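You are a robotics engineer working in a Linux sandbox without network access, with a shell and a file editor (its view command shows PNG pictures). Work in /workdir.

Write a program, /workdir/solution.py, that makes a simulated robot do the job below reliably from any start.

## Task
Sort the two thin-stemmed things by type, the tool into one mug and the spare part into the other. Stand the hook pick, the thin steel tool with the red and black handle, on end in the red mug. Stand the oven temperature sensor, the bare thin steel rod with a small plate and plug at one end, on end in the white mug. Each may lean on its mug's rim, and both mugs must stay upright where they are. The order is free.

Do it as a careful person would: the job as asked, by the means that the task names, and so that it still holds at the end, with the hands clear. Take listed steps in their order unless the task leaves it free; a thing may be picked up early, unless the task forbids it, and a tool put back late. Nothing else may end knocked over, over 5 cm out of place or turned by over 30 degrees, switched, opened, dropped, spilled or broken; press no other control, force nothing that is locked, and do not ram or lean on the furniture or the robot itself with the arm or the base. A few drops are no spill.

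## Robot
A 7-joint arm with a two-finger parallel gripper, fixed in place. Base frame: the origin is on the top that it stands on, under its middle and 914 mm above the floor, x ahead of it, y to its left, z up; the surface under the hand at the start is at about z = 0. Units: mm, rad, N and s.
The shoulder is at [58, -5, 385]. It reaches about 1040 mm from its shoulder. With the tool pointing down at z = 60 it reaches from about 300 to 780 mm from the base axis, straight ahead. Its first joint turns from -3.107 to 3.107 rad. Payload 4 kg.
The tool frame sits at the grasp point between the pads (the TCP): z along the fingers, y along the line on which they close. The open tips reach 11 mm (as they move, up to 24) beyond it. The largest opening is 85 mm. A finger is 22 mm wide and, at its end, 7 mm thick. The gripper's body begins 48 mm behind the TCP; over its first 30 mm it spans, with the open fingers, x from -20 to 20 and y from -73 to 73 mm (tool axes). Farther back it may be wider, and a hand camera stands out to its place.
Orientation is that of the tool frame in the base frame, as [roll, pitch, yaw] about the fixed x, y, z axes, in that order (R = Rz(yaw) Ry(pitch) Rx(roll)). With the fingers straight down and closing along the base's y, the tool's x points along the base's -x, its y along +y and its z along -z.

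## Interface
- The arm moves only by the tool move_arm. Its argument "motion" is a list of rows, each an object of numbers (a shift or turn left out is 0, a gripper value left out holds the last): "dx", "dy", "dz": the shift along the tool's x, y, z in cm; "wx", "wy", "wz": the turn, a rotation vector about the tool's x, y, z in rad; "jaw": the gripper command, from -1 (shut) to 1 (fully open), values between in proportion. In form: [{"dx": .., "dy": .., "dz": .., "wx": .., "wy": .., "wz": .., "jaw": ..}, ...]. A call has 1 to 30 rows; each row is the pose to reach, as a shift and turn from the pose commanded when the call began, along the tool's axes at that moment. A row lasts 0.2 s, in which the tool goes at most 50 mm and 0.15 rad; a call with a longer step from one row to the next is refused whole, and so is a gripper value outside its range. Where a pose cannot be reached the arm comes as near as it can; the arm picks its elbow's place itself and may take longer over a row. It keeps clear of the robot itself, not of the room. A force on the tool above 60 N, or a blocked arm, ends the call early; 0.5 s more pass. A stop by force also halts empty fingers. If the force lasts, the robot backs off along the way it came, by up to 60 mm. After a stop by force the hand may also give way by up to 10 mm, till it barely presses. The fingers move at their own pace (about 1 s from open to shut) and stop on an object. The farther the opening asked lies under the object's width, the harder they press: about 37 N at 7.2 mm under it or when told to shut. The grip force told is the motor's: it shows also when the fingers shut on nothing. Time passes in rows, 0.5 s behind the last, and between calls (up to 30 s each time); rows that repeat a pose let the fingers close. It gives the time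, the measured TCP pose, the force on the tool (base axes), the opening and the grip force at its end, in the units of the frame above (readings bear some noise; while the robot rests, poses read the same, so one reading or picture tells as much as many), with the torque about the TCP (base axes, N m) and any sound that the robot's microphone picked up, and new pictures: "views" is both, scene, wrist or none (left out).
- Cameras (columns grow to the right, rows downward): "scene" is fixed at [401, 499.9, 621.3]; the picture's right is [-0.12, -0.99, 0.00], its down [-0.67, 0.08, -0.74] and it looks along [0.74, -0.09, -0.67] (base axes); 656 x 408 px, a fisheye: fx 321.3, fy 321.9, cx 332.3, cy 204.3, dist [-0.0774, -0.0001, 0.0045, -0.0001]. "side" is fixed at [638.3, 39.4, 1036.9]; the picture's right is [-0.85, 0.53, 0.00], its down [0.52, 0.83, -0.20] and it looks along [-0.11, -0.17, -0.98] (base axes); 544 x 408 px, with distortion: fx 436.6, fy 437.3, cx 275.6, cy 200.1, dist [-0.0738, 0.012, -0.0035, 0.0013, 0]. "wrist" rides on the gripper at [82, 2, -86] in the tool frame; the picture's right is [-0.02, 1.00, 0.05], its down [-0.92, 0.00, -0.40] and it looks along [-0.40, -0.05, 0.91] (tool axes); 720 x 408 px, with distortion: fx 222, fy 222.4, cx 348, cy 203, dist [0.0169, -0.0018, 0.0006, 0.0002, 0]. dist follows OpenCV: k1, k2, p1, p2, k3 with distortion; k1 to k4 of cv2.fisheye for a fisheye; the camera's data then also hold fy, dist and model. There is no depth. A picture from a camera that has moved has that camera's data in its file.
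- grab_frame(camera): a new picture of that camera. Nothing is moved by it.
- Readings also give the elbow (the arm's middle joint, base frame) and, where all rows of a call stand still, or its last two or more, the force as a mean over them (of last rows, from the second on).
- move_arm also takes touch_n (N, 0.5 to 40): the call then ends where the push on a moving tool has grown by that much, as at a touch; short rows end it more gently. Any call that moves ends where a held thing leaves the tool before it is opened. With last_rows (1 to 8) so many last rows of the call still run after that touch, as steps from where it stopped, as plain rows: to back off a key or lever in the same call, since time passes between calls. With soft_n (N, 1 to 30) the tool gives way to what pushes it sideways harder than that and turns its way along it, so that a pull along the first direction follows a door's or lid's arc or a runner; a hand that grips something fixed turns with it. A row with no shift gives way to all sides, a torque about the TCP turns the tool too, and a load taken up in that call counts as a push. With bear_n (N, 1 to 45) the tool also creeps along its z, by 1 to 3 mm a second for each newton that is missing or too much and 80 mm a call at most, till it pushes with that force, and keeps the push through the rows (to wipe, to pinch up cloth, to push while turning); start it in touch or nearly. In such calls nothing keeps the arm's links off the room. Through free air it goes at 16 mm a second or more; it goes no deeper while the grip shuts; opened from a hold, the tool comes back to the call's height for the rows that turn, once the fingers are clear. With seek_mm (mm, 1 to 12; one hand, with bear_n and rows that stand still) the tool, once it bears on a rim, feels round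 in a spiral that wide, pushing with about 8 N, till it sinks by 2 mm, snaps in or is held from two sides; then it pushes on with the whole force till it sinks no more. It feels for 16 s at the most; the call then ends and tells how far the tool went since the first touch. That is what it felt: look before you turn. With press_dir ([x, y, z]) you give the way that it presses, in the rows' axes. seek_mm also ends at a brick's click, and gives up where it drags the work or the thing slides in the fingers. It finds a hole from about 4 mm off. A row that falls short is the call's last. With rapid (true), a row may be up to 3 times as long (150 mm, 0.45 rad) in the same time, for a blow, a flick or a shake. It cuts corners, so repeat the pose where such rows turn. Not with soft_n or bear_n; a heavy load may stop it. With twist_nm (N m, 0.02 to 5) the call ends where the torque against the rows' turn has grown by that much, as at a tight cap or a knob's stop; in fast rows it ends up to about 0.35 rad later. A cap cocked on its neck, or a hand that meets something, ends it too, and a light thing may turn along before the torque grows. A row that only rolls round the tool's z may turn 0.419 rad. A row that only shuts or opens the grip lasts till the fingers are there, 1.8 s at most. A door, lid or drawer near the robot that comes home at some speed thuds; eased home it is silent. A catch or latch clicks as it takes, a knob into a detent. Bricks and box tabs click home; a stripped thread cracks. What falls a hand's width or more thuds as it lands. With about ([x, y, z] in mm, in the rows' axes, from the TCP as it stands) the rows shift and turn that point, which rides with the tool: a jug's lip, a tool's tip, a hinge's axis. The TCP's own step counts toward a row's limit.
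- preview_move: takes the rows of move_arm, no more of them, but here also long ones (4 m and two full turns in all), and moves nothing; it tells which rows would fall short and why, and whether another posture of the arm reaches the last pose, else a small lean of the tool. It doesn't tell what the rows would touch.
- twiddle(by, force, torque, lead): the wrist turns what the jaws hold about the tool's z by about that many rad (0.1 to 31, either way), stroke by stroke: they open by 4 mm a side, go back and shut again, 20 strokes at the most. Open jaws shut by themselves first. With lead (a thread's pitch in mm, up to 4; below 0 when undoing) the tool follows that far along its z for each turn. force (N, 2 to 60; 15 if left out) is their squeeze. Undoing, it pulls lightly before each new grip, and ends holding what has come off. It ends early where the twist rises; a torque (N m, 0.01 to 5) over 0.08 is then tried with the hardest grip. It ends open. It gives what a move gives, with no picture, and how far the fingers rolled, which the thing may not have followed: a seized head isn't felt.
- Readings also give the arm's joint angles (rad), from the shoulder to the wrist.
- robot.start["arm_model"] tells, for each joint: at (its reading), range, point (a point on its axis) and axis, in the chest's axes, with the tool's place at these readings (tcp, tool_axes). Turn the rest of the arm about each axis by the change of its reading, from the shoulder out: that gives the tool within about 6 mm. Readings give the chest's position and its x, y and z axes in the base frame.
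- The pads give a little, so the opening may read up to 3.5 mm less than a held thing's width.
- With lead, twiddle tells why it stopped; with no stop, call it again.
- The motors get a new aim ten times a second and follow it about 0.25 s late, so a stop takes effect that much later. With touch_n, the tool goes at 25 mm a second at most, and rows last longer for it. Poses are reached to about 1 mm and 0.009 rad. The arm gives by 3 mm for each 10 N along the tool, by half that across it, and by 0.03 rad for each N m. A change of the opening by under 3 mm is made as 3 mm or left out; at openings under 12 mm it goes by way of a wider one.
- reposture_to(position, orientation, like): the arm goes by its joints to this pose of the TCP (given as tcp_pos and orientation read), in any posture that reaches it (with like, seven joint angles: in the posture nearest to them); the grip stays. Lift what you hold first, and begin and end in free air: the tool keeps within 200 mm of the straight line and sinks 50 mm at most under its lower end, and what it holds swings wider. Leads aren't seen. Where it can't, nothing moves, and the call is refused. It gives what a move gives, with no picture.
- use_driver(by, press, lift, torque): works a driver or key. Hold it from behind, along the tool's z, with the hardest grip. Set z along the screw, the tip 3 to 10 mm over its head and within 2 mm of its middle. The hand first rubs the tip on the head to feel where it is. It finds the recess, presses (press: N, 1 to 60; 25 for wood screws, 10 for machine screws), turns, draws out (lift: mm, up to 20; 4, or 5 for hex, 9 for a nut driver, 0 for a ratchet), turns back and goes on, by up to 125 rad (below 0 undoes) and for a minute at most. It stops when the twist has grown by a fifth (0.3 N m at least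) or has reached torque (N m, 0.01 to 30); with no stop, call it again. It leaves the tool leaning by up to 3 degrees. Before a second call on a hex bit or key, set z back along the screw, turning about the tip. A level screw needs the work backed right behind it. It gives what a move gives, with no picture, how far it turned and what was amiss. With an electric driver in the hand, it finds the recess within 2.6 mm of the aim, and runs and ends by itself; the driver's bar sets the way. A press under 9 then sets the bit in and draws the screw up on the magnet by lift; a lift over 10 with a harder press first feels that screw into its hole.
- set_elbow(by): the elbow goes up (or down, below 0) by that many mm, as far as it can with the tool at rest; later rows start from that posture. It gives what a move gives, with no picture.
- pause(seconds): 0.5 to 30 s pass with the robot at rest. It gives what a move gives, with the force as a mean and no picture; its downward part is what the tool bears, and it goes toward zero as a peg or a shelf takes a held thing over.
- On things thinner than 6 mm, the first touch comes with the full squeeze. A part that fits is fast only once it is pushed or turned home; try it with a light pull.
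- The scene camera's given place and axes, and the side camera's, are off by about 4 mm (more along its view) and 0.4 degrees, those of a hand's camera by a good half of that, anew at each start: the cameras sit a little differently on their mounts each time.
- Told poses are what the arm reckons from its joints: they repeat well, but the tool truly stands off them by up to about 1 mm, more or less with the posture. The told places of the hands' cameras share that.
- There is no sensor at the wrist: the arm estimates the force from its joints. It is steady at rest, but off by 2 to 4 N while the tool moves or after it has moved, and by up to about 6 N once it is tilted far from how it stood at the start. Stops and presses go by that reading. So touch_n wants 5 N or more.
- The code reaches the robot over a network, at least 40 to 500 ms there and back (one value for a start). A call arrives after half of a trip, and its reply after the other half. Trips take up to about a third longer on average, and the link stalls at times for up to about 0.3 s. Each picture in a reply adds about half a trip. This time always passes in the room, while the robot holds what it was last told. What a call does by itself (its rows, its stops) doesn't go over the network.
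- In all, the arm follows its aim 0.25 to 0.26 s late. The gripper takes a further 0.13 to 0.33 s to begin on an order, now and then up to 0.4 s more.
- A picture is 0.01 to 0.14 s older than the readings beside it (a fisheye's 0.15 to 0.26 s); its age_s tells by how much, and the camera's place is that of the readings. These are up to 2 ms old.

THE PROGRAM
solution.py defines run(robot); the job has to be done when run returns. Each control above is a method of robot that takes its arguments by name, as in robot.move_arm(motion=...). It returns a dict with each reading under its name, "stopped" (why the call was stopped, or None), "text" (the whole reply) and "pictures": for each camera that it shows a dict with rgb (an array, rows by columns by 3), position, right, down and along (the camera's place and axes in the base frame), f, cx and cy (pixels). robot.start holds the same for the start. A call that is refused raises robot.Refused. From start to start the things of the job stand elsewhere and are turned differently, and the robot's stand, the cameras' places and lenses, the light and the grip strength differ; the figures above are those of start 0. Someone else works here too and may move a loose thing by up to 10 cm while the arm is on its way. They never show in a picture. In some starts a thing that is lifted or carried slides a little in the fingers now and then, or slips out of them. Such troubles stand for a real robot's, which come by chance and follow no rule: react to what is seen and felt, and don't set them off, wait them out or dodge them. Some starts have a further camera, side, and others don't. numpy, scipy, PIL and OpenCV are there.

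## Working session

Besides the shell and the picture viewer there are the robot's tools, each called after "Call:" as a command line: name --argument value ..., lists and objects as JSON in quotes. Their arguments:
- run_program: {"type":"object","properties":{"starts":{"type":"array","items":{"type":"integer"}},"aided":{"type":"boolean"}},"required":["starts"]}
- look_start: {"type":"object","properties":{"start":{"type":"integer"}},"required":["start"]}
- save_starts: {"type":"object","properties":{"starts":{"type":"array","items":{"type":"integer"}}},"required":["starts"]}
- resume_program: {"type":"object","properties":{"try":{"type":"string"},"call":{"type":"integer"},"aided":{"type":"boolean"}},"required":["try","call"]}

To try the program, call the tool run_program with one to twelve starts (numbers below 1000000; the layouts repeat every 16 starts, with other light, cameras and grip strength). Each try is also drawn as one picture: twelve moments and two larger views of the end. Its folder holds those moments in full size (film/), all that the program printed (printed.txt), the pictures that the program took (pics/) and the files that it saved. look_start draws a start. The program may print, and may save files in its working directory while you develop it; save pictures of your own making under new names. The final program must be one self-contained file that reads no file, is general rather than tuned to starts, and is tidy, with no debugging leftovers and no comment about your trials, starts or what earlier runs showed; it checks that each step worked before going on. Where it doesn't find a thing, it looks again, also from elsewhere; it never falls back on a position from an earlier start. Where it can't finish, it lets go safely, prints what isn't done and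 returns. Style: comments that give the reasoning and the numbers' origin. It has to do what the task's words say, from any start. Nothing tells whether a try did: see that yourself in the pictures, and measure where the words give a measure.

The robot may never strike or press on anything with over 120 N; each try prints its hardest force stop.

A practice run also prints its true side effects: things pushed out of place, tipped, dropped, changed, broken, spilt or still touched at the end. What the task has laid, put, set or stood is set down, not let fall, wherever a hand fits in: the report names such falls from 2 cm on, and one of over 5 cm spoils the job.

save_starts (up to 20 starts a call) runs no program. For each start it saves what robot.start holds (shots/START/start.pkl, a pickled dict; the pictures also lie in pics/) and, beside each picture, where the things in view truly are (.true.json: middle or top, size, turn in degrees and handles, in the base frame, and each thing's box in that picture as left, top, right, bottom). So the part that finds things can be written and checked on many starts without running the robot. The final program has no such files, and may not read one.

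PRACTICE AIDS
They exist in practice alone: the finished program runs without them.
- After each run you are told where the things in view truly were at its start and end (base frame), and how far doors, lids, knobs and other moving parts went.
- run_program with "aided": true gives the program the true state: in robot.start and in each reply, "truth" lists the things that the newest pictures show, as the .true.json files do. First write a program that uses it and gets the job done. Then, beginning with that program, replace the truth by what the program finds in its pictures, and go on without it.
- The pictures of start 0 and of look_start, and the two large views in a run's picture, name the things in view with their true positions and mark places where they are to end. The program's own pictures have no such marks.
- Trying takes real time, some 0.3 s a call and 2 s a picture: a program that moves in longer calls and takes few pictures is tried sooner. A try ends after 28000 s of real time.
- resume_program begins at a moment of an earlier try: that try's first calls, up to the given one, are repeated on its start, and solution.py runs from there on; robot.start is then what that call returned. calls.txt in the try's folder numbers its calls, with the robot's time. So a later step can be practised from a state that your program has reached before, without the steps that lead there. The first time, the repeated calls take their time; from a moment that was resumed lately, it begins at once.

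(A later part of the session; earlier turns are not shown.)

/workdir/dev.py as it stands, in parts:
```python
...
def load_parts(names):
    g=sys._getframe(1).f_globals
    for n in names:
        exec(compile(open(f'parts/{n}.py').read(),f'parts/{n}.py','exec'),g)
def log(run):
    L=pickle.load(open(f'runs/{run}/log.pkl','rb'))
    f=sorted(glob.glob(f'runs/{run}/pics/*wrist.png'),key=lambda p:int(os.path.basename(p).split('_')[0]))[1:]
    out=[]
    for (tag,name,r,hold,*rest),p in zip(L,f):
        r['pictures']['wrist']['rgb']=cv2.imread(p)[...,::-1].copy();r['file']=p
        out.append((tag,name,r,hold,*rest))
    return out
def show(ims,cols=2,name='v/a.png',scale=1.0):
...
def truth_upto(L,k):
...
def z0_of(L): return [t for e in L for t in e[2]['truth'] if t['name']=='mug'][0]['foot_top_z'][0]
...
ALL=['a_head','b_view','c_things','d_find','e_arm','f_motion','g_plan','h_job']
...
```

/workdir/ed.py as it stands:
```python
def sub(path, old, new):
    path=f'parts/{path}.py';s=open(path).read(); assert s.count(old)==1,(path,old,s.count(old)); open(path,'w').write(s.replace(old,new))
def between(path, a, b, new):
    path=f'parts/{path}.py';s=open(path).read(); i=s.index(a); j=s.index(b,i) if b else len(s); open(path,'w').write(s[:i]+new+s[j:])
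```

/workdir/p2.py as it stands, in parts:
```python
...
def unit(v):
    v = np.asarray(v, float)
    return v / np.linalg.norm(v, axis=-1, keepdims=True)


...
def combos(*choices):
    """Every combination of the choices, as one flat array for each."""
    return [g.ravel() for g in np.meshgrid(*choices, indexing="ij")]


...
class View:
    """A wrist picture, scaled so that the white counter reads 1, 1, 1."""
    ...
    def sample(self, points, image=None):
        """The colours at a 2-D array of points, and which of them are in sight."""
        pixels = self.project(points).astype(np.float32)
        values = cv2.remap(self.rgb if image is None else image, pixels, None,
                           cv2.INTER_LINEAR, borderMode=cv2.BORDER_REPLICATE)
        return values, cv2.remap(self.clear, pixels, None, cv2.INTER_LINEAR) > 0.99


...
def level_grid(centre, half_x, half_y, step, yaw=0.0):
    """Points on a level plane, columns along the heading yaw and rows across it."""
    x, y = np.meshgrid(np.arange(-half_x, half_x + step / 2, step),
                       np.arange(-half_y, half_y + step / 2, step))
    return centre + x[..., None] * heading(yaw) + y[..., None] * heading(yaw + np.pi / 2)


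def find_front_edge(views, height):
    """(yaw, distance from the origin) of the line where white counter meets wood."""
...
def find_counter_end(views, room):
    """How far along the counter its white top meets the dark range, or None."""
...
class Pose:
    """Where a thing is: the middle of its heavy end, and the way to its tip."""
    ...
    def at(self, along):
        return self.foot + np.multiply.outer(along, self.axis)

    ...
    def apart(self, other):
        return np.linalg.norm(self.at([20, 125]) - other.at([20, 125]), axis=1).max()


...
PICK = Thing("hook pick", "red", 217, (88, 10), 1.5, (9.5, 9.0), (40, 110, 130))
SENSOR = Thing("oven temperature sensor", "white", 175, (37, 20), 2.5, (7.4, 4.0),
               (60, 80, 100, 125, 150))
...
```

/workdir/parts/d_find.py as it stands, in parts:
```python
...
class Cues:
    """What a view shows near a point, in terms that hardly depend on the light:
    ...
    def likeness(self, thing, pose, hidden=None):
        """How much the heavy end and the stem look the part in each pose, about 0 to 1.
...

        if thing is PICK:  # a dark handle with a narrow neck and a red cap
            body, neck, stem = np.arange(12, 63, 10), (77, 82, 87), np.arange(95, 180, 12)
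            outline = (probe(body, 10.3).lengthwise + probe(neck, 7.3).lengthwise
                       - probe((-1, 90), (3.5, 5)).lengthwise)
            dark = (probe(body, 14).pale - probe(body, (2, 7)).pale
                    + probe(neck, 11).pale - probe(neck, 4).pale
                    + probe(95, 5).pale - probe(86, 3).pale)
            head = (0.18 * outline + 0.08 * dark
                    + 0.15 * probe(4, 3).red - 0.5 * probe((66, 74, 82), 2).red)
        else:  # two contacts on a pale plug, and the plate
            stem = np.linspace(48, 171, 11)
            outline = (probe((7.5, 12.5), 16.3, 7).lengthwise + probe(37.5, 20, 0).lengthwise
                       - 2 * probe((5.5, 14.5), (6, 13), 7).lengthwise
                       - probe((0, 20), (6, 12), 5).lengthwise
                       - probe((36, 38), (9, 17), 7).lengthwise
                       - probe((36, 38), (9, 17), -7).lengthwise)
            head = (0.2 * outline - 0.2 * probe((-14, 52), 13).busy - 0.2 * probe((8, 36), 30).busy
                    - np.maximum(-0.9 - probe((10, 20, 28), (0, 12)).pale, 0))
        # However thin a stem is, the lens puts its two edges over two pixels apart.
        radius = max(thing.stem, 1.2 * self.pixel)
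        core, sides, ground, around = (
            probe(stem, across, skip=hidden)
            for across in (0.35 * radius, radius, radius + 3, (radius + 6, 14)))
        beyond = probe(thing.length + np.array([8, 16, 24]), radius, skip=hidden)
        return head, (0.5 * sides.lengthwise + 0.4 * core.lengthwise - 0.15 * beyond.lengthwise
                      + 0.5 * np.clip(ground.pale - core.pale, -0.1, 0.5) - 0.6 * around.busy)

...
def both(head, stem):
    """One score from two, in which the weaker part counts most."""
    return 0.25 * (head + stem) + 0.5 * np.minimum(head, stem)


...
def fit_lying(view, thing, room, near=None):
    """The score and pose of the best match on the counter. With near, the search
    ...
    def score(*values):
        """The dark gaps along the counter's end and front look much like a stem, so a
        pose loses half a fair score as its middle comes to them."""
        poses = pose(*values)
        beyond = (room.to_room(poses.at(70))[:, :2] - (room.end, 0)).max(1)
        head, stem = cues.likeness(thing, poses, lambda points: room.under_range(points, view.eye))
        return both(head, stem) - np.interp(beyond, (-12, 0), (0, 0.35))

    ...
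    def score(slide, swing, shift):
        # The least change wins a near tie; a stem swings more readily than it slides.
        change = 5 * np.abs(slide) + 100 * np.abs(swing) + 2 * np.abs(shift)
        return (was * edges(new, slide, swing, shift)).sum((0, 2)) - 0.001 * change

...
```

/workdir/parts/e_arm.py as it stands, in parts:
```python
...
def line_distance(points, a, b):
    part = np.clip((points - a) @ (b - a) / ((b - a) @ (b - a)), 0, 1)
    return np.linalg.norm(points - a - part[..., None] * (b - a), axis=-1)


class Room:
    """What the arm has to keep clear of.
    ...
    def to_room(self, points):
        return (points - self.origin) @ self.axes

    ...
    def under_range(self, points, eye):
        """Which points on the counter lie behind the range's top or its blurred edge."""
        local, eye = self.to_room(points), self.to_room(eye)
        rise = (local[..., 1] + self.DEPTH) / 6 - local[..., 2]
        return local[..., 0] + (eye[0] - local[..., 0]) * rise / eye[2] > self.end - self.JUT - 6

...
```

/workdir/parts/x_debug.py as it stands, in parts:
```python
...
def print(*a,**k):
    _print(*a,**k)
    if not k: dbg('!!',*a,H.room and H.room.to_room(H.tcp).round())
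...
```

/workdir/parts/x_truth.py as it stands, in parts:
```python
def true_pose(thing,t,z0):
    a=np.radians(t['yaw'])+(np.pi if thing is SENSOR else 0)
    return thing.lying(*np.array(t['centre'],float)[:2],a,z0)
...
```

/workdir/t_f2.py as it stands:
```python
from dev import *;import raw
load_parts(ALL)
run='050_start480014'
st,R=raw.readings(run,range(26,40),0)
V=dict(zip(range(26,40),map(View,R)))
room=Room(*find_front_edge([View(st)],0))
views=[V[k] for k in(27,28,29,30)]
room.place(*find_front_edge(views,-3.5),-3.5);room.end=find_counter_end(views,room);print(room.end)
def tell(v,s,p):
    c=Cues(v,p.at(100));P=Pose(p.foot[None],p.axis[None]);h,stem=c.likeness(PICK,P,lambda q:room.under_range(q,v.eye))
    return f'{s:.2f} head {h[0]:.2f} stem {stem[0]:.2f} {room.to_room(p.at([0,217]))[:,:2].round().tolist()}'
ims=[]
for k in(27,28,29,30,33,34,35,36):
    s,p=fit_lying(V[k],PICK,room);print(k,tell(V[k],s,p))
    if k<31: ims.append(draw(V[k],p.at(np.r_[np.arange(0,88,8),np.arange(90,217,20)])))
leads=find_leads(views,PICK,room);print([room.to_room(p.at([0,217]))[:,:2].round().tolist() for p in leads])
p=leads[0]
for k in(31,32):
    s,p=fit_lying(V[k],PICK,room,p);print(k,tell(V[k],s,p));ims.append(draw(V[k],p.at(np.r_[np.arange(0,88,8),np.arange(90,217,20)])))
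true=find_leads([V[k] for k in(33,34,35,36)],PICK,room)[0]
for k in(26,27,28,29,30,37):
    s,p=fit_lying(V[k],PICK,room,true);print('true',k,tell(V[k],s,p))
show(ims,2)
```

View /workdir/v/a.png

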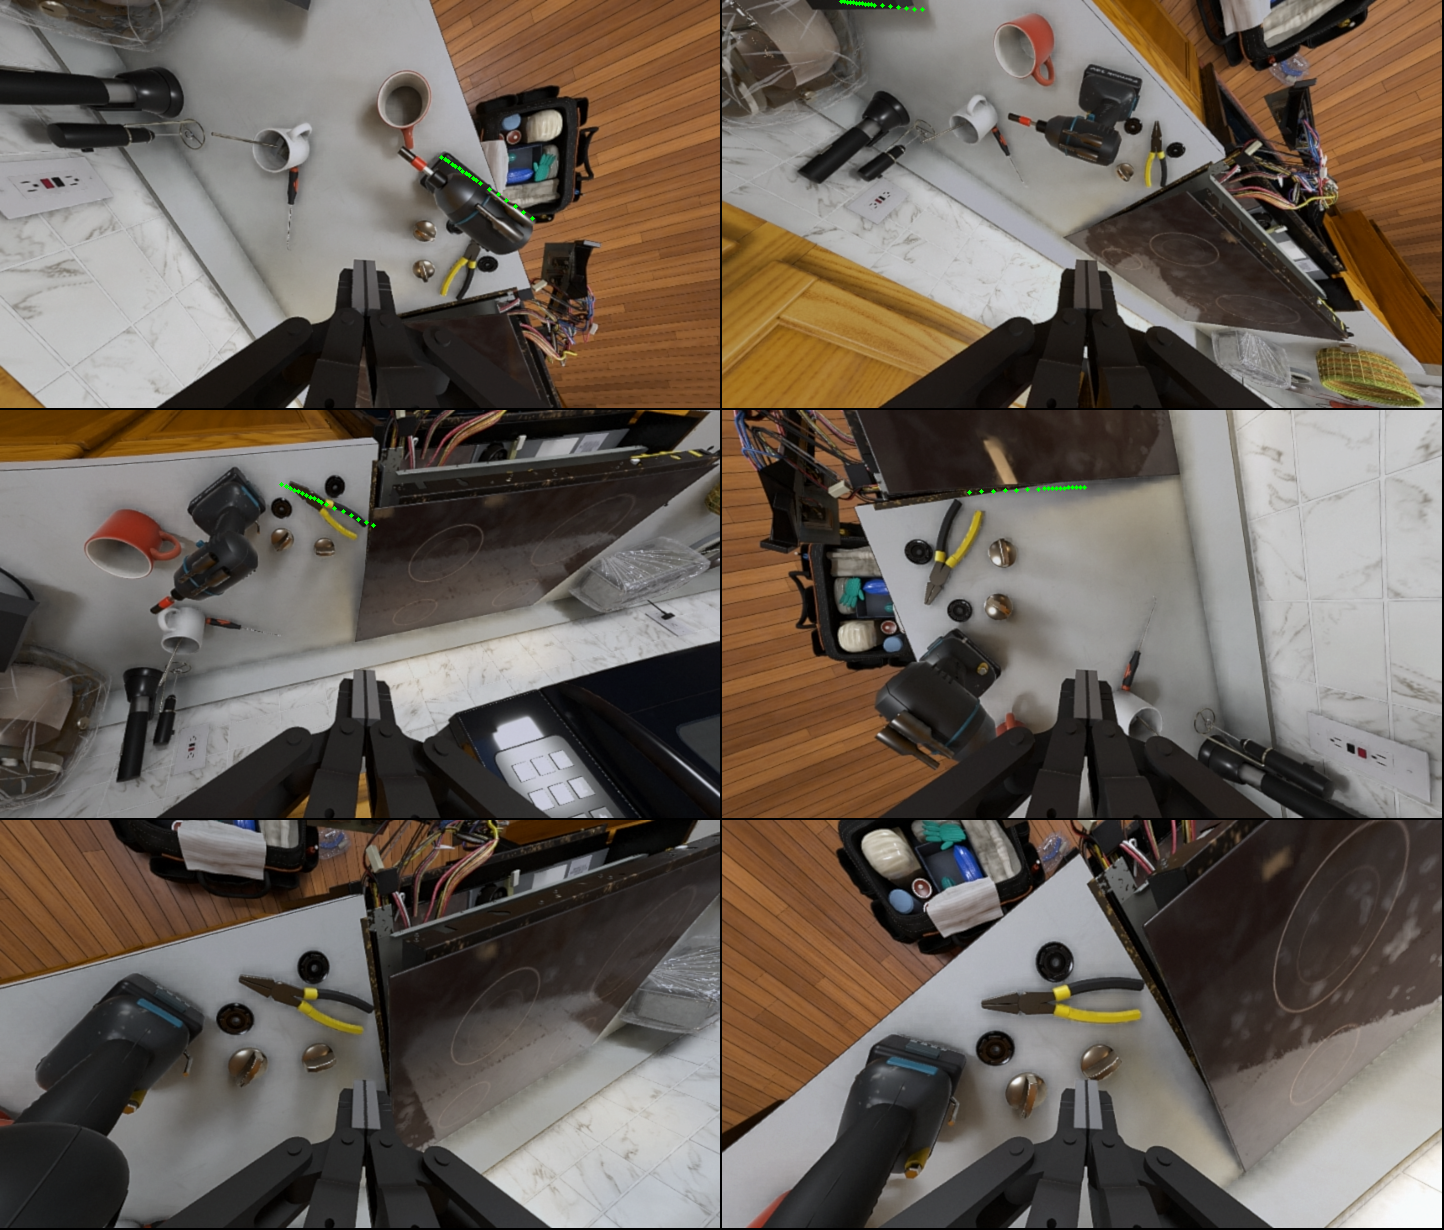

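```bash
cd /workdir && export OMP_NUM_THREADS=1 OPENBLAS_NUM_THREADS=1 && cat >> t_f2.py <<'E'
for p in leads[2:]:
  for k in(31,32):
    s,p=fit_lying(V[k],PICK,room,p);print('false',k,tell(V[k],s,p))
E
python t_f2.py | tail -4; cat t_find.py | head -50; ls -d runs/*/log.pkl | wc -l; ls -d runs/*/log.pkl | sed 's/runs.//;s/.log.pkl//' | tr '\n' ' '
```

```text
false 31 0.45 head 0.50 stem 0.44 [[806.0, -151.0], [625.0, -31.0]]
false 32 0.45 head 0.47 stem 0.44 [[808.0, -151.0], [626.0, -34.0]]
false 31 0.39 head 0.00 stem 1.38 [[790.0, -411.0], [814.0, -195.0]]
false 32 0.39 head 0.15 stem 1.20 [[798.0, -410.0], [814.0, -194.0]]
from dev import *
load_parts(['a_head','b_view','c_things','d_find','e_arm','x_truth'])
cv2.setNumThreads(1);np.set_printoptions(suppress=True)
from multiprocessing import Pool
def one(run):
    L=log(run);z0=z0_of(L);out=[];views=[];room=None;last={}
    for k,(tag,n,r,h) in enumerate(L):
        jobs=[]
        if tag=='survey':
            views.append(View(r))
            if L[k+1][0]!='survey':
                room=Room(*find_front_edge(views,z0));room.origin[2]=z0;room.end=find_counter_end(views,room)
                jobs=[(views,th,False) for th in(SENSOR,PICK)];views=[]
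        elif tag in('close','hover','laid'):
            jobs=[([View(r)],SENSOR if n==SENSOR.name else PICK,True)]
        for vs,th,near in jobs:
            t=truth_upto(L,k)[th.name];p=true_pose(th,t,z0);t0=time.time()
            F=[fit_lying(v,th,room,Pose(p.foot+(30,-40,0),p.axis) if near else None) for v in vs];sc,f=max(F,key=lambda a:a[0])
            for a,b in F:
                if np.linalg.norm(b.foot-p.foot)>50: out.append((run,k,'absent',th.name[:4],a,99,99,99,0,b))
            d=f.at(125)-p.at(125);d0=f.at(20)-p.at(20);c=np.cross(UP,p.axis)
            out.append((run,k,tag if t['centre'][2]<z0+25 else 'absent',th.name[:4],sc,d@p.axis,d@c,d0@c,time.time()-t0,f))
    return out
if __name__=='__main__':
    R=sum(Pool().map(one,RUNS),[]);pickle.dump(R,open('find.pkl','wb'))
    for key in sorted({r[2:4] for r in R}):
        A=np.array([r[4:9] for r in R if r[2:4]==key]);ok=np.abs(A[:,1:4]).max(1)<11
        print(key,len(A),'bad',(~ok).sum(),'score',np.percentile(A[:,0],[0,10,50,100]).round(2),*(('mean',A[ok,1:4].mean(0).round(1),'sd',A[ok,1:4].std(0).round(1),'max',np.abs(A[ok,1:4]).max(0).round(1)) if ok.any() else ()),'t',A[:,4].mean().round(1))
    for r in R:
        if r[2]!='absent' and max(map(abs,r[5:8]))>=11: print(r[:4],np.round(r[4:8],2))
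58
005_start4 006_start0 006_start1 006_start12 006_start6 007_start1 007_start10 007_start11 007_start13 007_start14 007_start2 007_start3 007_start4 007_start5 007_start7 007_start8 007_start9 008_start0 008_start7 009_start1 009_start13 009_start14 009_start15 009_start23 009_start4 009_start5 009_start9 010_start16 010_start18 010_start19 010_start22 010_start24 010_start26 010_start27 010_start28 011_start16 011_start27 012_start17 012_start20 012_start21 012_start25 012_start29 012_start30 012_start31 012_start34 012_start35 012_start39 012_start4 012_start40 015_start5011 015_start5037 015_start53 015_start6 033_start104 033_start105 033_start70017 033_start70022 047_start640013 
```

```bash
cd /workdir && export OMP_NUM_THREADS=1 OPENBLAS_NUM_THREADS=1 && cat parts/x_truth.py && python - <<'E'
import pickle,glob,collections
for f in sorted(glob.glob('runs/*/log.pkl')):
    L=pickle.load(open(f,'rb'))
    try: print(f[5:-8],len(L),len(L[0]),'truth' in L[0][2],dict(collections.Counter(e[0] for e in L)) if f[5:8] in('012','015','033','047') and f[-9] in '45' else '',end=' | ')
    except Exception as e: print(f,'?',end=' | ')
E
ls shots | tr '\n' ' '; ls runs | sed 's/_start/:/' | tail -n +75 | tr '\n' ' '
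```

```text
def true_pose(thing,t,z0):
    a=np.radians(t['yaw'])+(np.pi if thing is SENSOR else 0)
    return thing.lying(*np.array(t['centre'],float)[:2],a,z0)
def true_mug(t):
    a=np.radians(t['yaw']);return Mug(np.r_[t['centre'][:2],t['foot_top_z'][0]+95]-19*heading(a),a)
def true_room(room,T,end):
    mugs=sorted([t for t in T if t['name']=='mug'],key=lambda t:room.to_room(np.array(t['centre']))[1])
    z0=mugs[0]['foot_top_z'][0];room.origin[2]=z0;room.end=end
    for c,t in zip(['white','red'],[mugs[0],mugs[-1]]): room.mugs[c]=true_mug(t)
    cells=room.to_base(np.moveaxis(np.mgrid[:105,:85,:42],0,-1)*8+room.CORNER);occ=np.zeros(cells.shape[:3],bool)
    for t in T:
        if 'size' in t and t['name'] not in('mug',PICK.name,SENSOR.name):
            l=(cells-t['centre'])@spin(UP,np.radians(t['yaw']));h=np.array(t['size'])/2+3
            occ|=(np.abs(l)<h).all(-1)
            if t['name']=='impact driver': occ|=(np.abs(l-(60,0,58))<(90,9,9)).all(-1)|(np.abs(l-(60,0,58))<(30,16,16)).all(-1)
    room.clutter=ndimage.distance_transform_edt(~occ)*8
    for thing in (PICK,SENSOR):
        t=[t for t in T if t['name']==thing.name]
        if t and t[-1]['centre'][2]<z0+25: room.things[thing]=true_pose(thing,t[-1],z0)
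runs/005_start4/log.pkl ? | 006_start0 38 4 True  | 006_start1 57 4 True  | 006_start12 32 4 True  | 006_start6 39 4 True  | 007_start1 70 4 True  | 007_start10 40 4 True  | 007_start11 40 4 True  | 007_start13 43 4 True  | 007_start14 43 4 True  | 007_start2 33 4 True  | 007_start3 33 4 True  | 007_start4 36 4 True  | 007_start5 36 4 True  | 007_start7 63 4 True  | 007_start8 33 4 True  | 007_start9 83 4 True  | 008_start0 27 5 True  | 008_start7 29 5 True  | 009_start1 30 5 True  | 009_start13 44 5 True  | 009_start14 30 5 True  | 009_start15 28 5 True  | 009_start23 23 5 True  | 009_start4 26 5 True  | 009_start5 29 5 True  | 009_start9 34 5 True  | 010_start16 24 5 True  | 010_start18 29 5 True  | 010_start19 26 5 True  | 010_start22 23 5 True  | 010_start24 23 5 True  | 010_start26 23 5 True  | 010_start27 23 5 True  | 010_start28 43 5 True  | 011_start16 12 5 True  | 011_start27 12 5 True  | 012_start17 20 5 True  | 012_start20 23 5 True  | 012_start21 31 5 True  | 012_start25 27 5 True {'survey': 4, 'locate': 5, 'take': 8, 'stand.see_mug': 2, 'stand': 2, 'stands.see_mug': 6} | 012_start29 26 5 True  | 012_start30 20 5 True  | 012_start31 20 5 True  | 012_start34 24 5 True {'survey': 4, 'locate': 3, 'take': 6, 'stand.see_mug': 2, 'stand': 3, 'stands.see_mug': 6} | 012_start35 26 5 True {'survey': 4, 'locate': 4, 'take': 8, 'stand.see_mug': 2, 'stand': 2, 'stands.see_mug': 6} | 012_start39 23 5 True  | 012_start4 20 5 True {'survey': 4, 'locate': 2, 'take': 4, 'stand.see_mug': 2, 'stand': 2, 'stands.see_mug': 6} | 012_start40 34 5 True  | 015_start5011 36 5 True  | 015_start5037 55 5 True  | 015_start53 41 5 True  | 015_start6 48 5 True  | 033_start104 28 5 True {'survey': 4, 'locate': 5, 'take': 8, 'stand.see_mug': 2, 'stand': 2, 'stands.see_mug': 6, '': 1} | 033_start105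 28 5 True {'survey': 4, 'locate': 4, 'take': 8, 'stand.see_mug': 2, 'stand': 3, 'stands.see_mug': 6, '': 1} | 033_start70017 26 5 True  | 033_start70022 34 5 True  | 047_start640013 32 5 True  | 0 1 10 100 101 102 103 104 105 106 107 108 109 11 110 111 112 113 114 115 12 13 14 15 16 17 18 19 2 20 21 22 23 24 25 26 27 28 29 3 30 31 32 320010 320023 33 34 35 36 37 38 39 4 40 41 42 43 44 45 46 47 48 480003 480014 49 5 50 5000 5001 5002 5003 5004 5005 5006 5007 5008 5009 5010 5011 5012 5013 5014 5015 5016 5017 5018 5019 5020 5021 5022 5023 5024 5025 5026 5027 5028 5029 5030 5031 5032 5033 5034 5035 5036 5037 5038 5039 51 52 53 54 55 56 6 62 640013 7 70016 70017 70018 70019 70020 70021 70022 70023 71 72 8 810000 810001 810002 810003 810004 810005 810006 810007 810008 810009 810010 810011 810012 810013 810014 810015 810016 810017 810018 810019 810020 810021 810022 810023 810024 810025 810026 810027 810028 810029 810030 810031 810032 810033 810034 810035 810036 810037 810038 810039 810040 810041 810042 810043 810044 810045 810046 810047 810048 810049 810050 810051 810052 810053 810054 810055 810056 810057 810058 810059 9 017:70019 017:70020 017:70021 017:70022 017:70023 018:70022 019:70022 020:70022 021:70022 022:70022 023:70022 024:70022 025:70022 026:70022 027:70022 028:70022 029:70022 030:70022 033:104 033:105 033:70017 033:70022 034:320008 034:320009 034:320010 034:320011 034:320012 034:320013 034:320014 034:320015 034:320016 034:320017 034:320018 034:320019 036:320010 037:320010 037:5026 038:320010 038:44 038:5004 038:5026 038:5029 042:320020 042:320021 042:320022 042:320023 042:320024 042:320025 042:320026 042:320027 042:320028 042:320029 042:320030 042:320031 044:320023 044:640000 044:640001 044:640002 044:640003 044:640004 044:640005 044:640006 044:640007 045:640008 045:640009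 045:640010 045:640011 045:640012 045:640013 045:640014 045:640015 047:640013 048:480000 048:480001 048:480002 048:480003 048:480004 048:480005 048:480006 048:480007 049:480006 050:480008 050:480009 050:480010 050:480011 050:480012 050:480013 050:480014 050:480015 
```

```bash
cd /workdir && export OMP_NUM_THREADS=1 OPENBLAS_NUM_THREADS=1 && cat > t_f3.py <<'E'
"""collect true and best false local maxima in survey/close/hover views of the logged runs"""
from dev import *
load_parts(ALL+['x_truth'])
cv2.setNumThreads(1)
from multiprocessing import Pool
def climb_all(score,seeds,spans):
    seeds=np.array(seeds,float)
    for size,keep in ((1,50),(0.9,30),(0.4,30),(0.15,30)):
        for step in np.diag(spans)[np.flatnonzero(spans)]:
            tries=seeds[:,None]+np.outer(np.linspace(-size,size,21),step)
            scores=score(*tries.reshape(-1,len(spans)).T).reshape(len(seeds),-1)
            seeds=tries[np.arange(len(seeds)),scores.argmax(1)]
        seeds=seeds[np.argsort(-scores.max(1))[:keep]]
    return score(*seeds.T),seeds.T
def one(run):
    global climb
    L=log(run);z0=z0_of(L);out=[];best=climb
    views=[View(e[2]) for e in L if e[0]=='survey'][:4]
    room=Room(*find_front_edge(views,z0));room.origin[2]=z0;room.end=find_counter_end(views,room)
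    for k,e in enumerate(L):
        tag={'close':'locate','hover':'take'}.get(e[0],e[0]);r=e[2]
        if tag not in('survey','locate','take') or (tag=='take' and r['width']<30) or (tag=='survey' and k>5): continue
        v=View(r)
        for th in(PICK,SENSOR):
            if tag=='take' and e[1]!=th.name: continue
            t=truth_upto(L,max(k,3))[th.name];p=true_pose(th,t,z0);lies=t['centre'][2]<z0+25;true=false=None
            if lies and (tag=='survey' or e[1]==th.name):
                climb=lambda sc,seeds,spans:best(sc,seeds[-1]+np.array([(a,b,0,0,0,0) for a in(-4,0,4) for b in(-4,0,4)]),spans)
                s,f=fit_lying(v,th,room,p)
                if f.apart(p)<15: true=f
            if tag!='take':
                climb=climb_all;s,F=fit_lying(v,th,room)
                keep=np.array([not lies or line_distance(np.array([f+20*a,f+125*a]),p.at(-60),p.at(260)).max()>15 or a@p.axis<0 for f,a in zip(F.foot,F.axis)])
                if keep.any(): false=Pose(F.foot[keep],F.axis[keep])
            out.append((run,k,tag,th.name,true,false,(room.yaw,room.origin,room.end)))
    climb=best
    return out
if __name__=='__main__':
    runs=[f[5:-8] for f in sorted(glob.glob('runs/*/log.pkl')) if f[5:8] in('009','010','012','015','033')]
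    pickle.dump(sum(Pool(2).map(one,runs,1),[]),open('f3.pkl','wb'))
E
time python t_f3.py
```

```text
real	6m8.860s
user	11m38.202s
sys	0m8.130s
```

```bash
cd /workdir && export OMP_NUM_THREADS=1 OPENBLAS_NUM_THREADS=1 && cat > t_f4.py <<'E'
from dev import *
load_parts(ALL+['x_truth'])
import functools
np.set_printoptions(suppress=True,precision=2,linewidth=160)
D=pickle.load(open('f3.pkl','rb'));log=functools.lru_cache(2)(log)
def feats(v,th,room,P):
    c=Cues(v,P.at(th.length/2).mean(0));h,s=c.likeness(th,P,lambda q:room.under_range(q,v.eye))
    pen=np.interp((room.to_room(P.at(70))[:,:2]-(room.end,0)).max(1),(-12,0),(0,.35))
    side=unit(np.cross(P.foot-v.eye,P.axis));a,b=combos(np.arange(2,60,4),(-7,-3.5,0,3.5,7))
    val,seen=v.sample(P.at(a)+np.multiply.outer(b,side),c.image);red=val[...,4]*seen
    return np.c_[both(h,s)-pen,h,s,pen,red.mean(0),red.max(0),red[:10].mean(0),room.to_room(P.at(70))[:,:2]]
out=[]
for run,k,tag,name,true,false,(yaw,origin,end) in D:
    room=Room(yaw,0);room.origin=origin;room.end=end;v=View(log(run)[k][2]);th=PICK if name==PICK.name else SENSOR
    out.append((run,k,tag,name,true and feats(v,th,room,Pose(true.foot[None],true.axis[None]))[0],false and feats(v,th,room,false)))
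pickle.dump(out,open('f4.pkl','wb'))
for name in(PICK.name,SENSOR.name):
  for tag in('survey','locate','take'):
    T=np.array([o[4] for o in out if o[2:4]==(tag,name) and o[4] is not None]);F=np.array([o[5][o[5][:,0].argmax()] for o in out if o[2:4]==(tag,name) and o[5] is not None])
    print(name,tag,len(T),len(F),'cols: score head stem pen redmean redmax redcap')
    print(np.percentile(T[:,:7],[0,3,10,50],0))
    if len(F): print('false\n',np.percentile(F[:,:7],[50,75,90,100],0))
E
time python t_f4.py
```

```text
hook pick survey 136 144 cols: score head stem pen redmean redmax redcap
[[ 0.05  0.13 -0.1   0.    0.    0.    0.  ]
 [ 0.12  0.29  0.    0.    0.    0.    0.  ]
 [ 0.23  0.42  0.16  0.    0.12  1.    0.  ]
 [ 0.72  0.86  0.7   0.    0.56  1.    0.76]]
false
 [[0.49 0.42 0.69 0.   0.   0.   0.  ]
 [0.52 0.46 0.88 0.   0.   0.   0.  ]
 [0.55 0.54 1.06 0.   0.   0.   0.  ]
 [0.65 0.65 1.43 0.12 0.14 1.   0.93]]
hook pick locate 69 196 cols: score head stem pen redmean redmax redcap
[[0.42 0.81 0.24 0.   0.11 1.   0.5 ]
 [0.73 0.84 0.65 0.   0.12 1.   0.57]
 [0.84 0.9  0.77 0.   0.13 1.   0.77]
 [0.96 1.04 0.98 0.   0.6  1.   0.95]]
false
 [[0.4  0.3  0.7  0.   0.   0.   0.  ]
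 [0.43 0.36 0.84 0.   0.   0.   0.  ]
 [0.47 0.42 0.94 0.   0.   0.   0.  ]
 [0.65 0.65 1.33 0.07 0.38 1.   0.92]]
hook pick take 55 0 cols: score head stem pen redmean redmax redcap
[[0.63 0.63 0.59 0.   0.   0.   0.  ]
 [0.63 0.65 0.62 0.   0.   0.   0.  ]
 [0.66 0.67 0.64 0.   0.06 1.   0.  ]
 [0.75 0.81 0.77 0.   0.35 1.   0.  ]]
oven temperature sensor survey 137 144 cols: score head stem pen redmean redmax redcap
[[-0.16 -0.5   0.    0.    0.    0.    0.  ]
 [ 0.16  0.12  0.3   0.    0.    0.    0.  ]
 [ 0.34  0.27  0.42  0.    0.    0.    0.  ]
 [ 0.58  0.52  0.9   0.    0.    0.    0.  ]]
false
 [[0.33 0.24 0.63 0.   0.   0.   0.  ]
 [0.37 0.31 0.82 0.   0.02 0.25 0.  ]
 [0.42 0.4  1.01 0.   0.13 1.   0.02]
 [0.53 0.52 1.45 0.04 0.3  1.   0.59]]
oven temperature sensor locate 126 196 cols: score head stem pen redmean redmax redcap
[[0.41 0.28 0.28 0.   0.   0.   0.  ]
 [0.47 0.51 0.42 0.   0.   0.   0.  ]
 [0.54 0.62 0.48 0.   0.   0.   0.  ]
 [0.7  0.83 0.72 0.   0.   0.   0.  ]]
false
 [[0.29 0.23 0.48 0.   0.   0.   0.  ]
 [0.33 0.31 0.59 0.   0.08 1.   0.  ]
 [0.36 0.37 0.7  0.   0.2  1.   0.  ]
 [0.54 0.7  1.09 0.06 0.72 1.   0.69]]
oven temperature sensor take 107 0 cols: score head stem pen redmean redmax redcap
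[[0.14 0.   0.35 0.   0.   0.   0.  ]
 [0.31 0.22 0.39 0.   0.   0.   0.  ]
 [0.48 0.52 0.44 0.   0.   0.   0.  ]
 [0.64 0.71 0.66 0.   0.   0.   0.  ]]
real	0m43.933s
user	0m42.943s
sys	0m0.760s
```

```bash
cd /workdir && export OMP_NUM_THREADS=1 OPENBLAS_NUM_THREADS=1 && cat > t_f5.py <<'E'
from dev import *
load_parts(ALL)
D=pickle.load(open('f3.pkl','rb'));O=pickle.load(open('f4.pkl','rb'))
def crop(i,th,p,txt):
    run,k=D[i][:2];v=View(log(run)[k][2]);g=level_grid(p.at(th.length/2),140,45,.8,p.yaw);im=(np.clip(v.sample(g)[0],0,1.25)*200).astype(np.uint8).copy()
    cv2.putText(im,f'{run[:3]}_{run[9:]}:{k} {txt}',(3,12),0,.42,(0,0,255),1);return im
ims=[]
for th,n in((SENSOR,24),(PICK,4)):
    C=[]
    for i,o in enumerate(O):
        if o[2:4]==('locate',th.name) and o[5] is not None:
            s=o[5][:,0]-(th is PICK)*(o[5][:,4]<.03);j=s.argmax();C.append((s[j],i,j))
    for s,i,j in sorted(C)[::-1][:n]:
        F=D[i][5];ims.append(crop(i,th,Pose(F.foot[j],F.axis[j]),'F %.2f h%.2f s%.2f'%tuple(O[i][5][j,:3])))
    C=sorted((o[4][0],i) for i,o in enumerate(O) if o[2]!='survey' and o[3]==th.name and o[4] is not None)
    if th is PICK: C=C[:1]+sorted((o[4][4],i) for i,o in enumerate(O) if o[2]!='survey' and o[3]==th.name and o[4] is not None)
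    for s,i in C[:8 if th is SENSOR else 4]: ims.append(crop(i,th,D[i][4],'T %s %.2f h%.2f s%.2f'%(O[i][2],*O[i][4][:3])))
show(ims,4)
E
python t_f5.py
```

```text
(no output)
```

View /workdir/v/a.png

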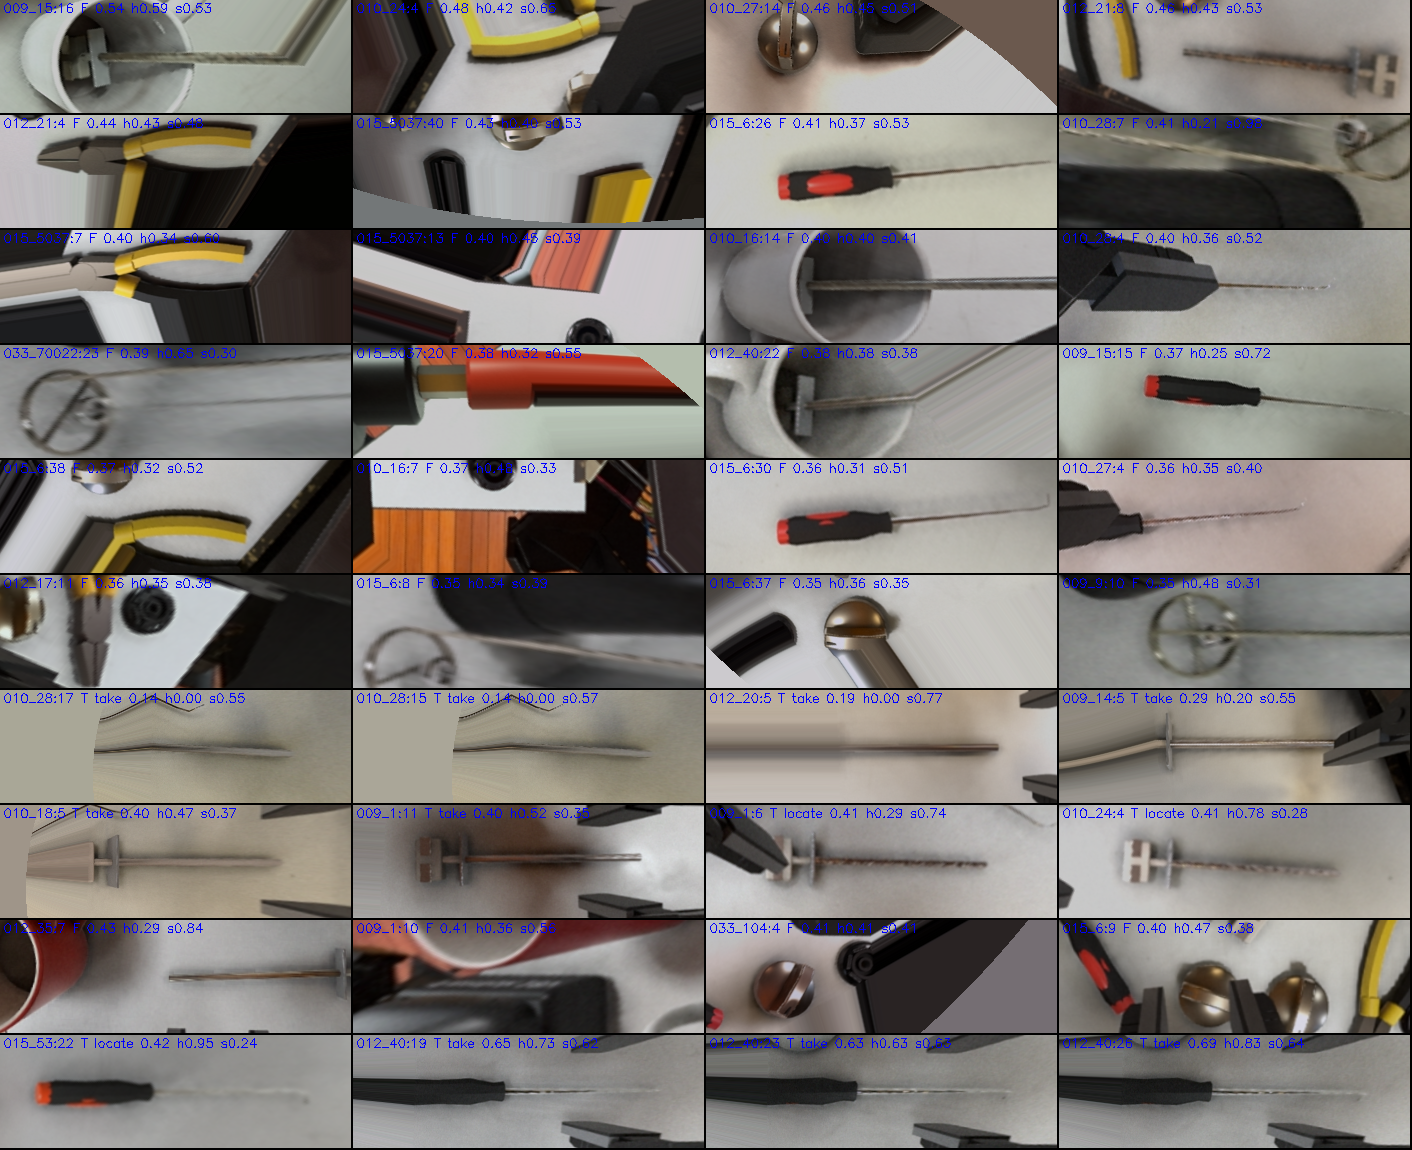

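```bash
cd /workdir && export OMP_NUM_THREADS=1 OPENBLAS_NUM_THREADS=1 && cat > t_f6.py <<'E'
from dev import *
load_parts(ALL+['x_truth'])
import functools
np.set_printoptions(suppress=True,precision=2,linewidth=160)
D=pickle.load(open('f3.pkl','rb'));O=pickle.load(open('f4.pkl','rb'));log=functools.lru_cache(2)(log)
def feats(v,P):
    c=Cues(v,P.at(80).mean(0));side=unit(np.cross(P.foot-v.eye,P.axis))
    def probe(along,across,ch):
        a,b=combos(along,np.r_[across,np.negative(across)]);val,seen=v.sample(P.at(a)+np.multiply.outer(b,side),c.image)
        return (val[...,ch]*seen).sum(0)/np.maximum(seen.sum(0),len(a)/3)
    return np.c_[probe((10,20,28),(0,12),3),probe((10,20,28),0,3),probe((2,10,18,26),1,3),probe((10,20,28),0,3)-probe((8,36),30,3),probe((4,12,20,28),(0,6),4)]
T={};F=[]
for d,o in zip(D,O):
    run,k,tag,name,true,false,_=d
    if name!=SENSOR.name: continue
    v=View(log(run)[k][2])
    if true: T.setdefault(tag,[]).append(np.r_[o[4][0],feats(v,Pose(true.foot[None],true.axis[None]))[0]])
    if false and tag=='locate': j=o[5][:,0].argmax();F.append((o[5][j,0],run,k,feats(v,false)[j]))
for tag,A in T.items(): print(tag);print(np.percentile(A,[0,2,10,50,98,100],0))
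for f in sorted(F,key=lambda f:-f[0])[:24]: print('%.2f'%f[0],*f[1:])
E
python t_f6.py
```

```text
survey
[[-0.16 -0.93 -0.93 -1.04 -0.53  0.  ]
 [ 0.12 -0.58 -0.57 -0.57 -0.44  0.  ]
 [ 0.34 -0.42 -0.41 -0.38 -0.37  0.  ]
 [ 0.58 -0.3  -0.26 -0.24 -0.18  0.  ]
 [ 1.09 -0.08  0.01  0.    0.04  0.  ]
 [ 1.13 -0.    0.06  0.07  0.58  0.  ]]
locate
[[ 0.41 -0.88 -0.81 -0.84 -0.47  0.  ]
 [ 0.45 -0.83 -0.74 -0.69 -0.41  0.  ]
 [ 0.54 -0.65 -0.56 -0.5  -0.31  0.  ]
 [ 0.7  -0.4  -0.32 -0.27 -0.17  0.  ]
 [ 0.99 -0.14  0.    0.03  0.06  0.  ]
 [ 1.11 -0.05  0.07  0.08  0.11  0.  ]]
take
[[ 0.14 -1.02 -0.94 -0.93 -0.6   0.  ]
 [ 0.2  -0.85 -0.79 -0.83 -0.48  0.  ]
 [ 0.48 -0.71 -0.64 -0.57 -0.34  0.  ]
 [ 0.64 -0.38 -0.27 -0.22 -0.15  0.  ]
 [ 0.84 -0.01  0.03  0.05  0.07  0.  ]
 [ 0.9   0.    0.07  0.11  0.15  0.02]]
0.54 009_start15 16 [-0.83 -0.89 -1.09 -0.08  0.  ]
0.48 010_start24 4 [-0.9  -1.16 -1.28 -1.2   0.  ]
0.46 010_start27 14 [-0.88 -0.98 -1.13 -0.7   0.05]
0.46 012_start21 8 [-0.36 -0.41 -0.48 -0.29  0.  ]
0.44 012_start21 4 [-0.65 -0.6  -0.4  -0.57  0.  ]
0.43 015_start5037 40 [-0.89  0.    0.    0.3   0.  ]
0.41 015_start6 26 [-0.69 -0.87 -0.57 -0.94  0.11]
0.41 010_start28 7 [-0.92 -1.09 -1.08 -0.68  0.  ]
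0.40 015_start5037 7 [ 0.    0.    0.   -0.04  0.  ]
0.40 015_start5037 13 [ 0.    0.    0.   -0.05  0.  ]
0.40 010_start16 14 [-0.69 -0.81 -0.48 -0.03  0.  ]
0.40 010_start28 4 [0.   0.   0.   0.04 0.  ]
0.39 033_start70022 23 [-0.58 -0.54 -0.67 -0.21  0.  ]
0.38 015_start5037 20 [-0.19  0.09 -0.04  0.43  0.  ]
0.38 012_start40 22 [-0.94 -0.98 -1.21 -0.11  0.  ]
0.37 009_start15 15 [-0.42 -0.27 -0.23 -0.08  0.06]
0.37 015_start6 38 [-0.44 -0.83 -0.66 -0.43  0.  ]
0.37 010_start16 7 [-0.54 -0.75 -0.71 -0.55  0.51]
0.36 015_start6 30 [-0.7  -0.84 -0.59 -0.9   0.16]
0.36 010_start27 4 [-0.54 -0.65 -0.61 -0.59  0.  ]
0.36 012_start17 11 [-0.78 -0.82 -0.8  -0.82  0.  ]
0.35 015_start6 8 [-0.34 -0.31 -0.3   0.29  0.  ]
0.35 015_start6 37 [-0.11 -0.08 -0.43 -0.    0.  ]
0.35 009_start9 10 [-0.49 -0.53 -0.44 -0.03  0.  ]
```

```bash
cd /workdir && export OMP_NUM_THREADS=1 OPENBLAS_NUM_THREADS=1 && cp f4.pkl f4_old.pkl && python - <<'E'
from ed import *
sub('d_find', """            head = (0.18 * outline + 0.08 * dark
                    + 0.15 * probe(4, 3).red - 0.5 * probe((66, 74, 82), 2).red)
""", """            cap, inlay = probe(4, 3).red, probe((28, 36, 44), (2, 7)).red
            head = (0.18 * outline + 0.08 * dark + 0.15 * cap - 0.5 * probe((66, 74, 82), 2).red
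                    - np.maximum(0.3 - cap - inlay, 0))  # with no red it may be the pliers
""")
sub('d_find', """            head = (0.2 * outline - 0.2 * probe((-14, 52), 13).busy - 0.2 * probe((8, 36), 30).busy
                    - np.maximum(-0.9 - probe((10, 20, 28), (0, 12)).pale, 0))
""", """            plug, beside = probe((4, 12, 20, 28), (0, 6)), probe((8, 36), 30)
            # What is red, or much darker than its ground, may be the pick's handle.
            off_colour = 2 * plug.red + np.maximum(np.maximum(beside.pale, -0.35) - 0.55 - plug.pale, 0)
            head = 0.2 * (outline - probe((-14, 52), 13).busy - beside.busy) - off_colour
""")
sub('d_find', """            off_colour = 2 * plug.red + np.maximum(np.maximum(beside.pale, -0.35) - 0.55 - plug.pale, 0)
            head = 0.2 * (outline - probe((-14, 52), 13).busy - beside.busy) - off_colour
""", """            dark = np.maximum(np.maximum(beside.pale - 0.55, -0.9) - plug.pale, 0)
            head = 0.2 * (outline - probe((-14, 52), 13).busy - beside.busy) - dark - 2 * plug.red
""")
E
python t_f2.py; python t_f3.py; python t_f4.py; python - <<'E'
import pickle,numpy as np
for f in('f4_old.pkl','f4.pkl'):
    O=pickle.load(open(f,'rb'))
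    for name in('hook pick','oven temperature sensor'):
        S=[o for o in O if o[2:4]==('survey',name)];C=[o for o in O if o[2:4]==('locate',name)]
        print(f,name,'survey true wins',sum(o[4] is not None and o[4][0]>o[5][:,0].max() for o in S),'of',len(S),'close false>.35',sum(o[5][:,0].max()>.35 for o in C),'of',len(C))
E
```

```text
813.9999999999999
27 0.43 head 1.01 stem 0.25 [[370.0, -363.0], [541.0, -496.0]]
28 0.48 head 0.88 stem 0.33 [[370.0, -363.0], [539.0, -499.0]]
29 0.29 head 0.27 stem 0.32 [[311.0, -270.0], [460.0, -428.0]]
30 0.33 head 0.86 stem 0.14 [[365.0, -360.0], [536.0, -494.0]]
33 0.47 head 0.94 stem 0.32 [[371.0, -362.0], [542.0, -496.0]]
34 0.41 head 0.64 stem 0.32 [[372.0, -364.0], [539.0, -502.0]]
35 0.30 head 0.27 stem 0.36 [[355.0, -137.0], [545.0, -33.0]]
36 0.52 head 0.91 stem 0.36 [[365.0, -360.0], [536.0, -494.0]]
[[[370.0, -363.0], [541.0, -496.0]], [[311.0, -270.0], [460.0, -428.0]]]
31 0.06 head 0.02 stem -0.03 [[440.0, -176.0], [360.0, -377.0]]
32 0.08 head 0.31 stem 0.00 [[363.0, -70.0], [302.0, -279.0]]
true 26 0.67 head 1.06 stem 0.54 [[371.0, -364.0], [542.0, -497.0]]
true 27 0.44 head 1.01 stem 0.24 [[370.0, -363.0], [542.0, -496.0]]
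true 28 0.47 head 0.89 stem 0.33 [[370.0, -363.0], [539.0, -499.0]]
true 29 0.28 head 0.26 stem 0.35 [[298.0, -278.0], [459.0, -423.0]]
true 30 0.32 head 0.87 stem 0.14 [[365.0, -360.0], [537.0, -493.0]]
true 37 0.62 head 0.86 stem 0.53 [[369.0, -362.0], [541.0, -494.0]]
hook pick survey 136 144 cols: score head stem pen redmean redmax redcap
[[-0.06 -0.17 -0.1   0.    0.    0.    0.  ]
 [ 0.04  0.05  0.    0.    0.    0.    0.  ]
 [ 0.19  0.26  0.16  0.    0.13  1.    0.  ]
 [ 0.72  0.86  0.7   0.    0.56  1.    0.76]]
false
 [[0.34 0.28 0.54 0.   0.14 0.92 0.39]
 [0.38 0.34 0.71 0.   0.3  1.   0.79]
 [0.41 0.38 0.92 0.   0.45 1.   0.9 ]
 [0.58 0.61 1.41 0.22 0.94 1.   1.  ]]
hook pick locate 69 196 cols: score head stem pen redmean redmax redcap
[[0.42 0.81 0.24 0.   0.11 1.   0.5 ]
 [0.73 0.84 0.65 0.   0.12 1.   0.57]
 [0.84 0.9  0.77 0.   0.13 1.   0.77]
 [0.96 1.04 0.98 0.   0.6  1.   0.95]]
false
 [[0.22 0.16 0.51 0.   0.02 0.32 0.04]
 [0.26 0.22 0.75 0.   0.14 1.   0.66]
 [0.33 0.3  0.9  0.   0.29 1.   0.87]
 [0.57 0.62 1.33 0.06 1.   1.   1.  ]]
hook pick take 55 0 cols: score head stem pen redmean redmax redcap
[[0.5  0.48 0.55 0.   0.   0.   0.  ]
 [0.54 0.51 0.57 0.   0.   0.   0.  ]
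 [0.64 0.66 0.64 0.   0.07 1.   0.  ]
 [0.75 0.79 0.77 0.   0.35 1.   0.  ]]
oven temperature sensor survey 137 144 cols: score head stem pen redmean redmax redcap
[[-0.17 -0.52  0.    0.    0.    0.    0.  ]
 [ 0.16  0.12  0.3   0.    0.    0.    0.  ]
 [ 0.34  0.27  0.42  0.    0.    0.    0.  ]
 [ 0.58  0.52  0.9   0.    0.    0.    0.  ]]
false
 [[0.32 0.24 0.59 0.   0.   0.   0.  ]
 [0.36 0.32 0.84 0.   0.   0.   0.  ]
 [0.41 0.4  1.03 0.   0.03 0.78 0.  ]
 [0.53 0.51 1.44 0.04 0.16 1.   0.12]]
oven temperature sensor locate 126 196 cols: score head stem pen redmean redmax redcap
[[0.41 0.28 0.28 0.   0.   0.   0.  ]
 [0.47 0.51 0.42 0.   0.   0.   0.  ]
 [0.54 0.62 0.48 0.   0.   0.   0.  ]
 [0.7  0.83 0.72 0.   0.   0.   0.  ]]
false
 [[0.27 0.2  0.5  0.   0.   0.   0.  ]
 [0.31 0.29 0.6  0.   0.   0.05 0.  ]
 [0.35 0.37 0.71 0.   0.07 1.   0.  ]
 [0.52 0.7  1.09 0.   0.14 1.   0.18]]
oven temperature sensor take 107 0 cols: score head stem pen redmean redmax redcap
[[0.14 0.   0.35 0.   0.   0.   0.  ]
 [0.31 0.22 0.39 0.   0.   0.   0.  ]
 [0.48 0.5  0.44 0.   0.   0.   0.  ]
 [0.64 0.71 0.66 0.   0.   0.   0.  ]]
f4_old.pkl hook pick survey true wins 97 of 144 close false>.35 157 of 196
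f4_old.pkl oven temperature sensor survey true wins 120 of 144 close false>.35 23 of 196
f4.pkl hook pick survey true wins 104 of 144 close false>.35 13 of 196
f4.pkl oven temperature sensor survey true wins 120 of 144 close false>.35 21 of 196
```

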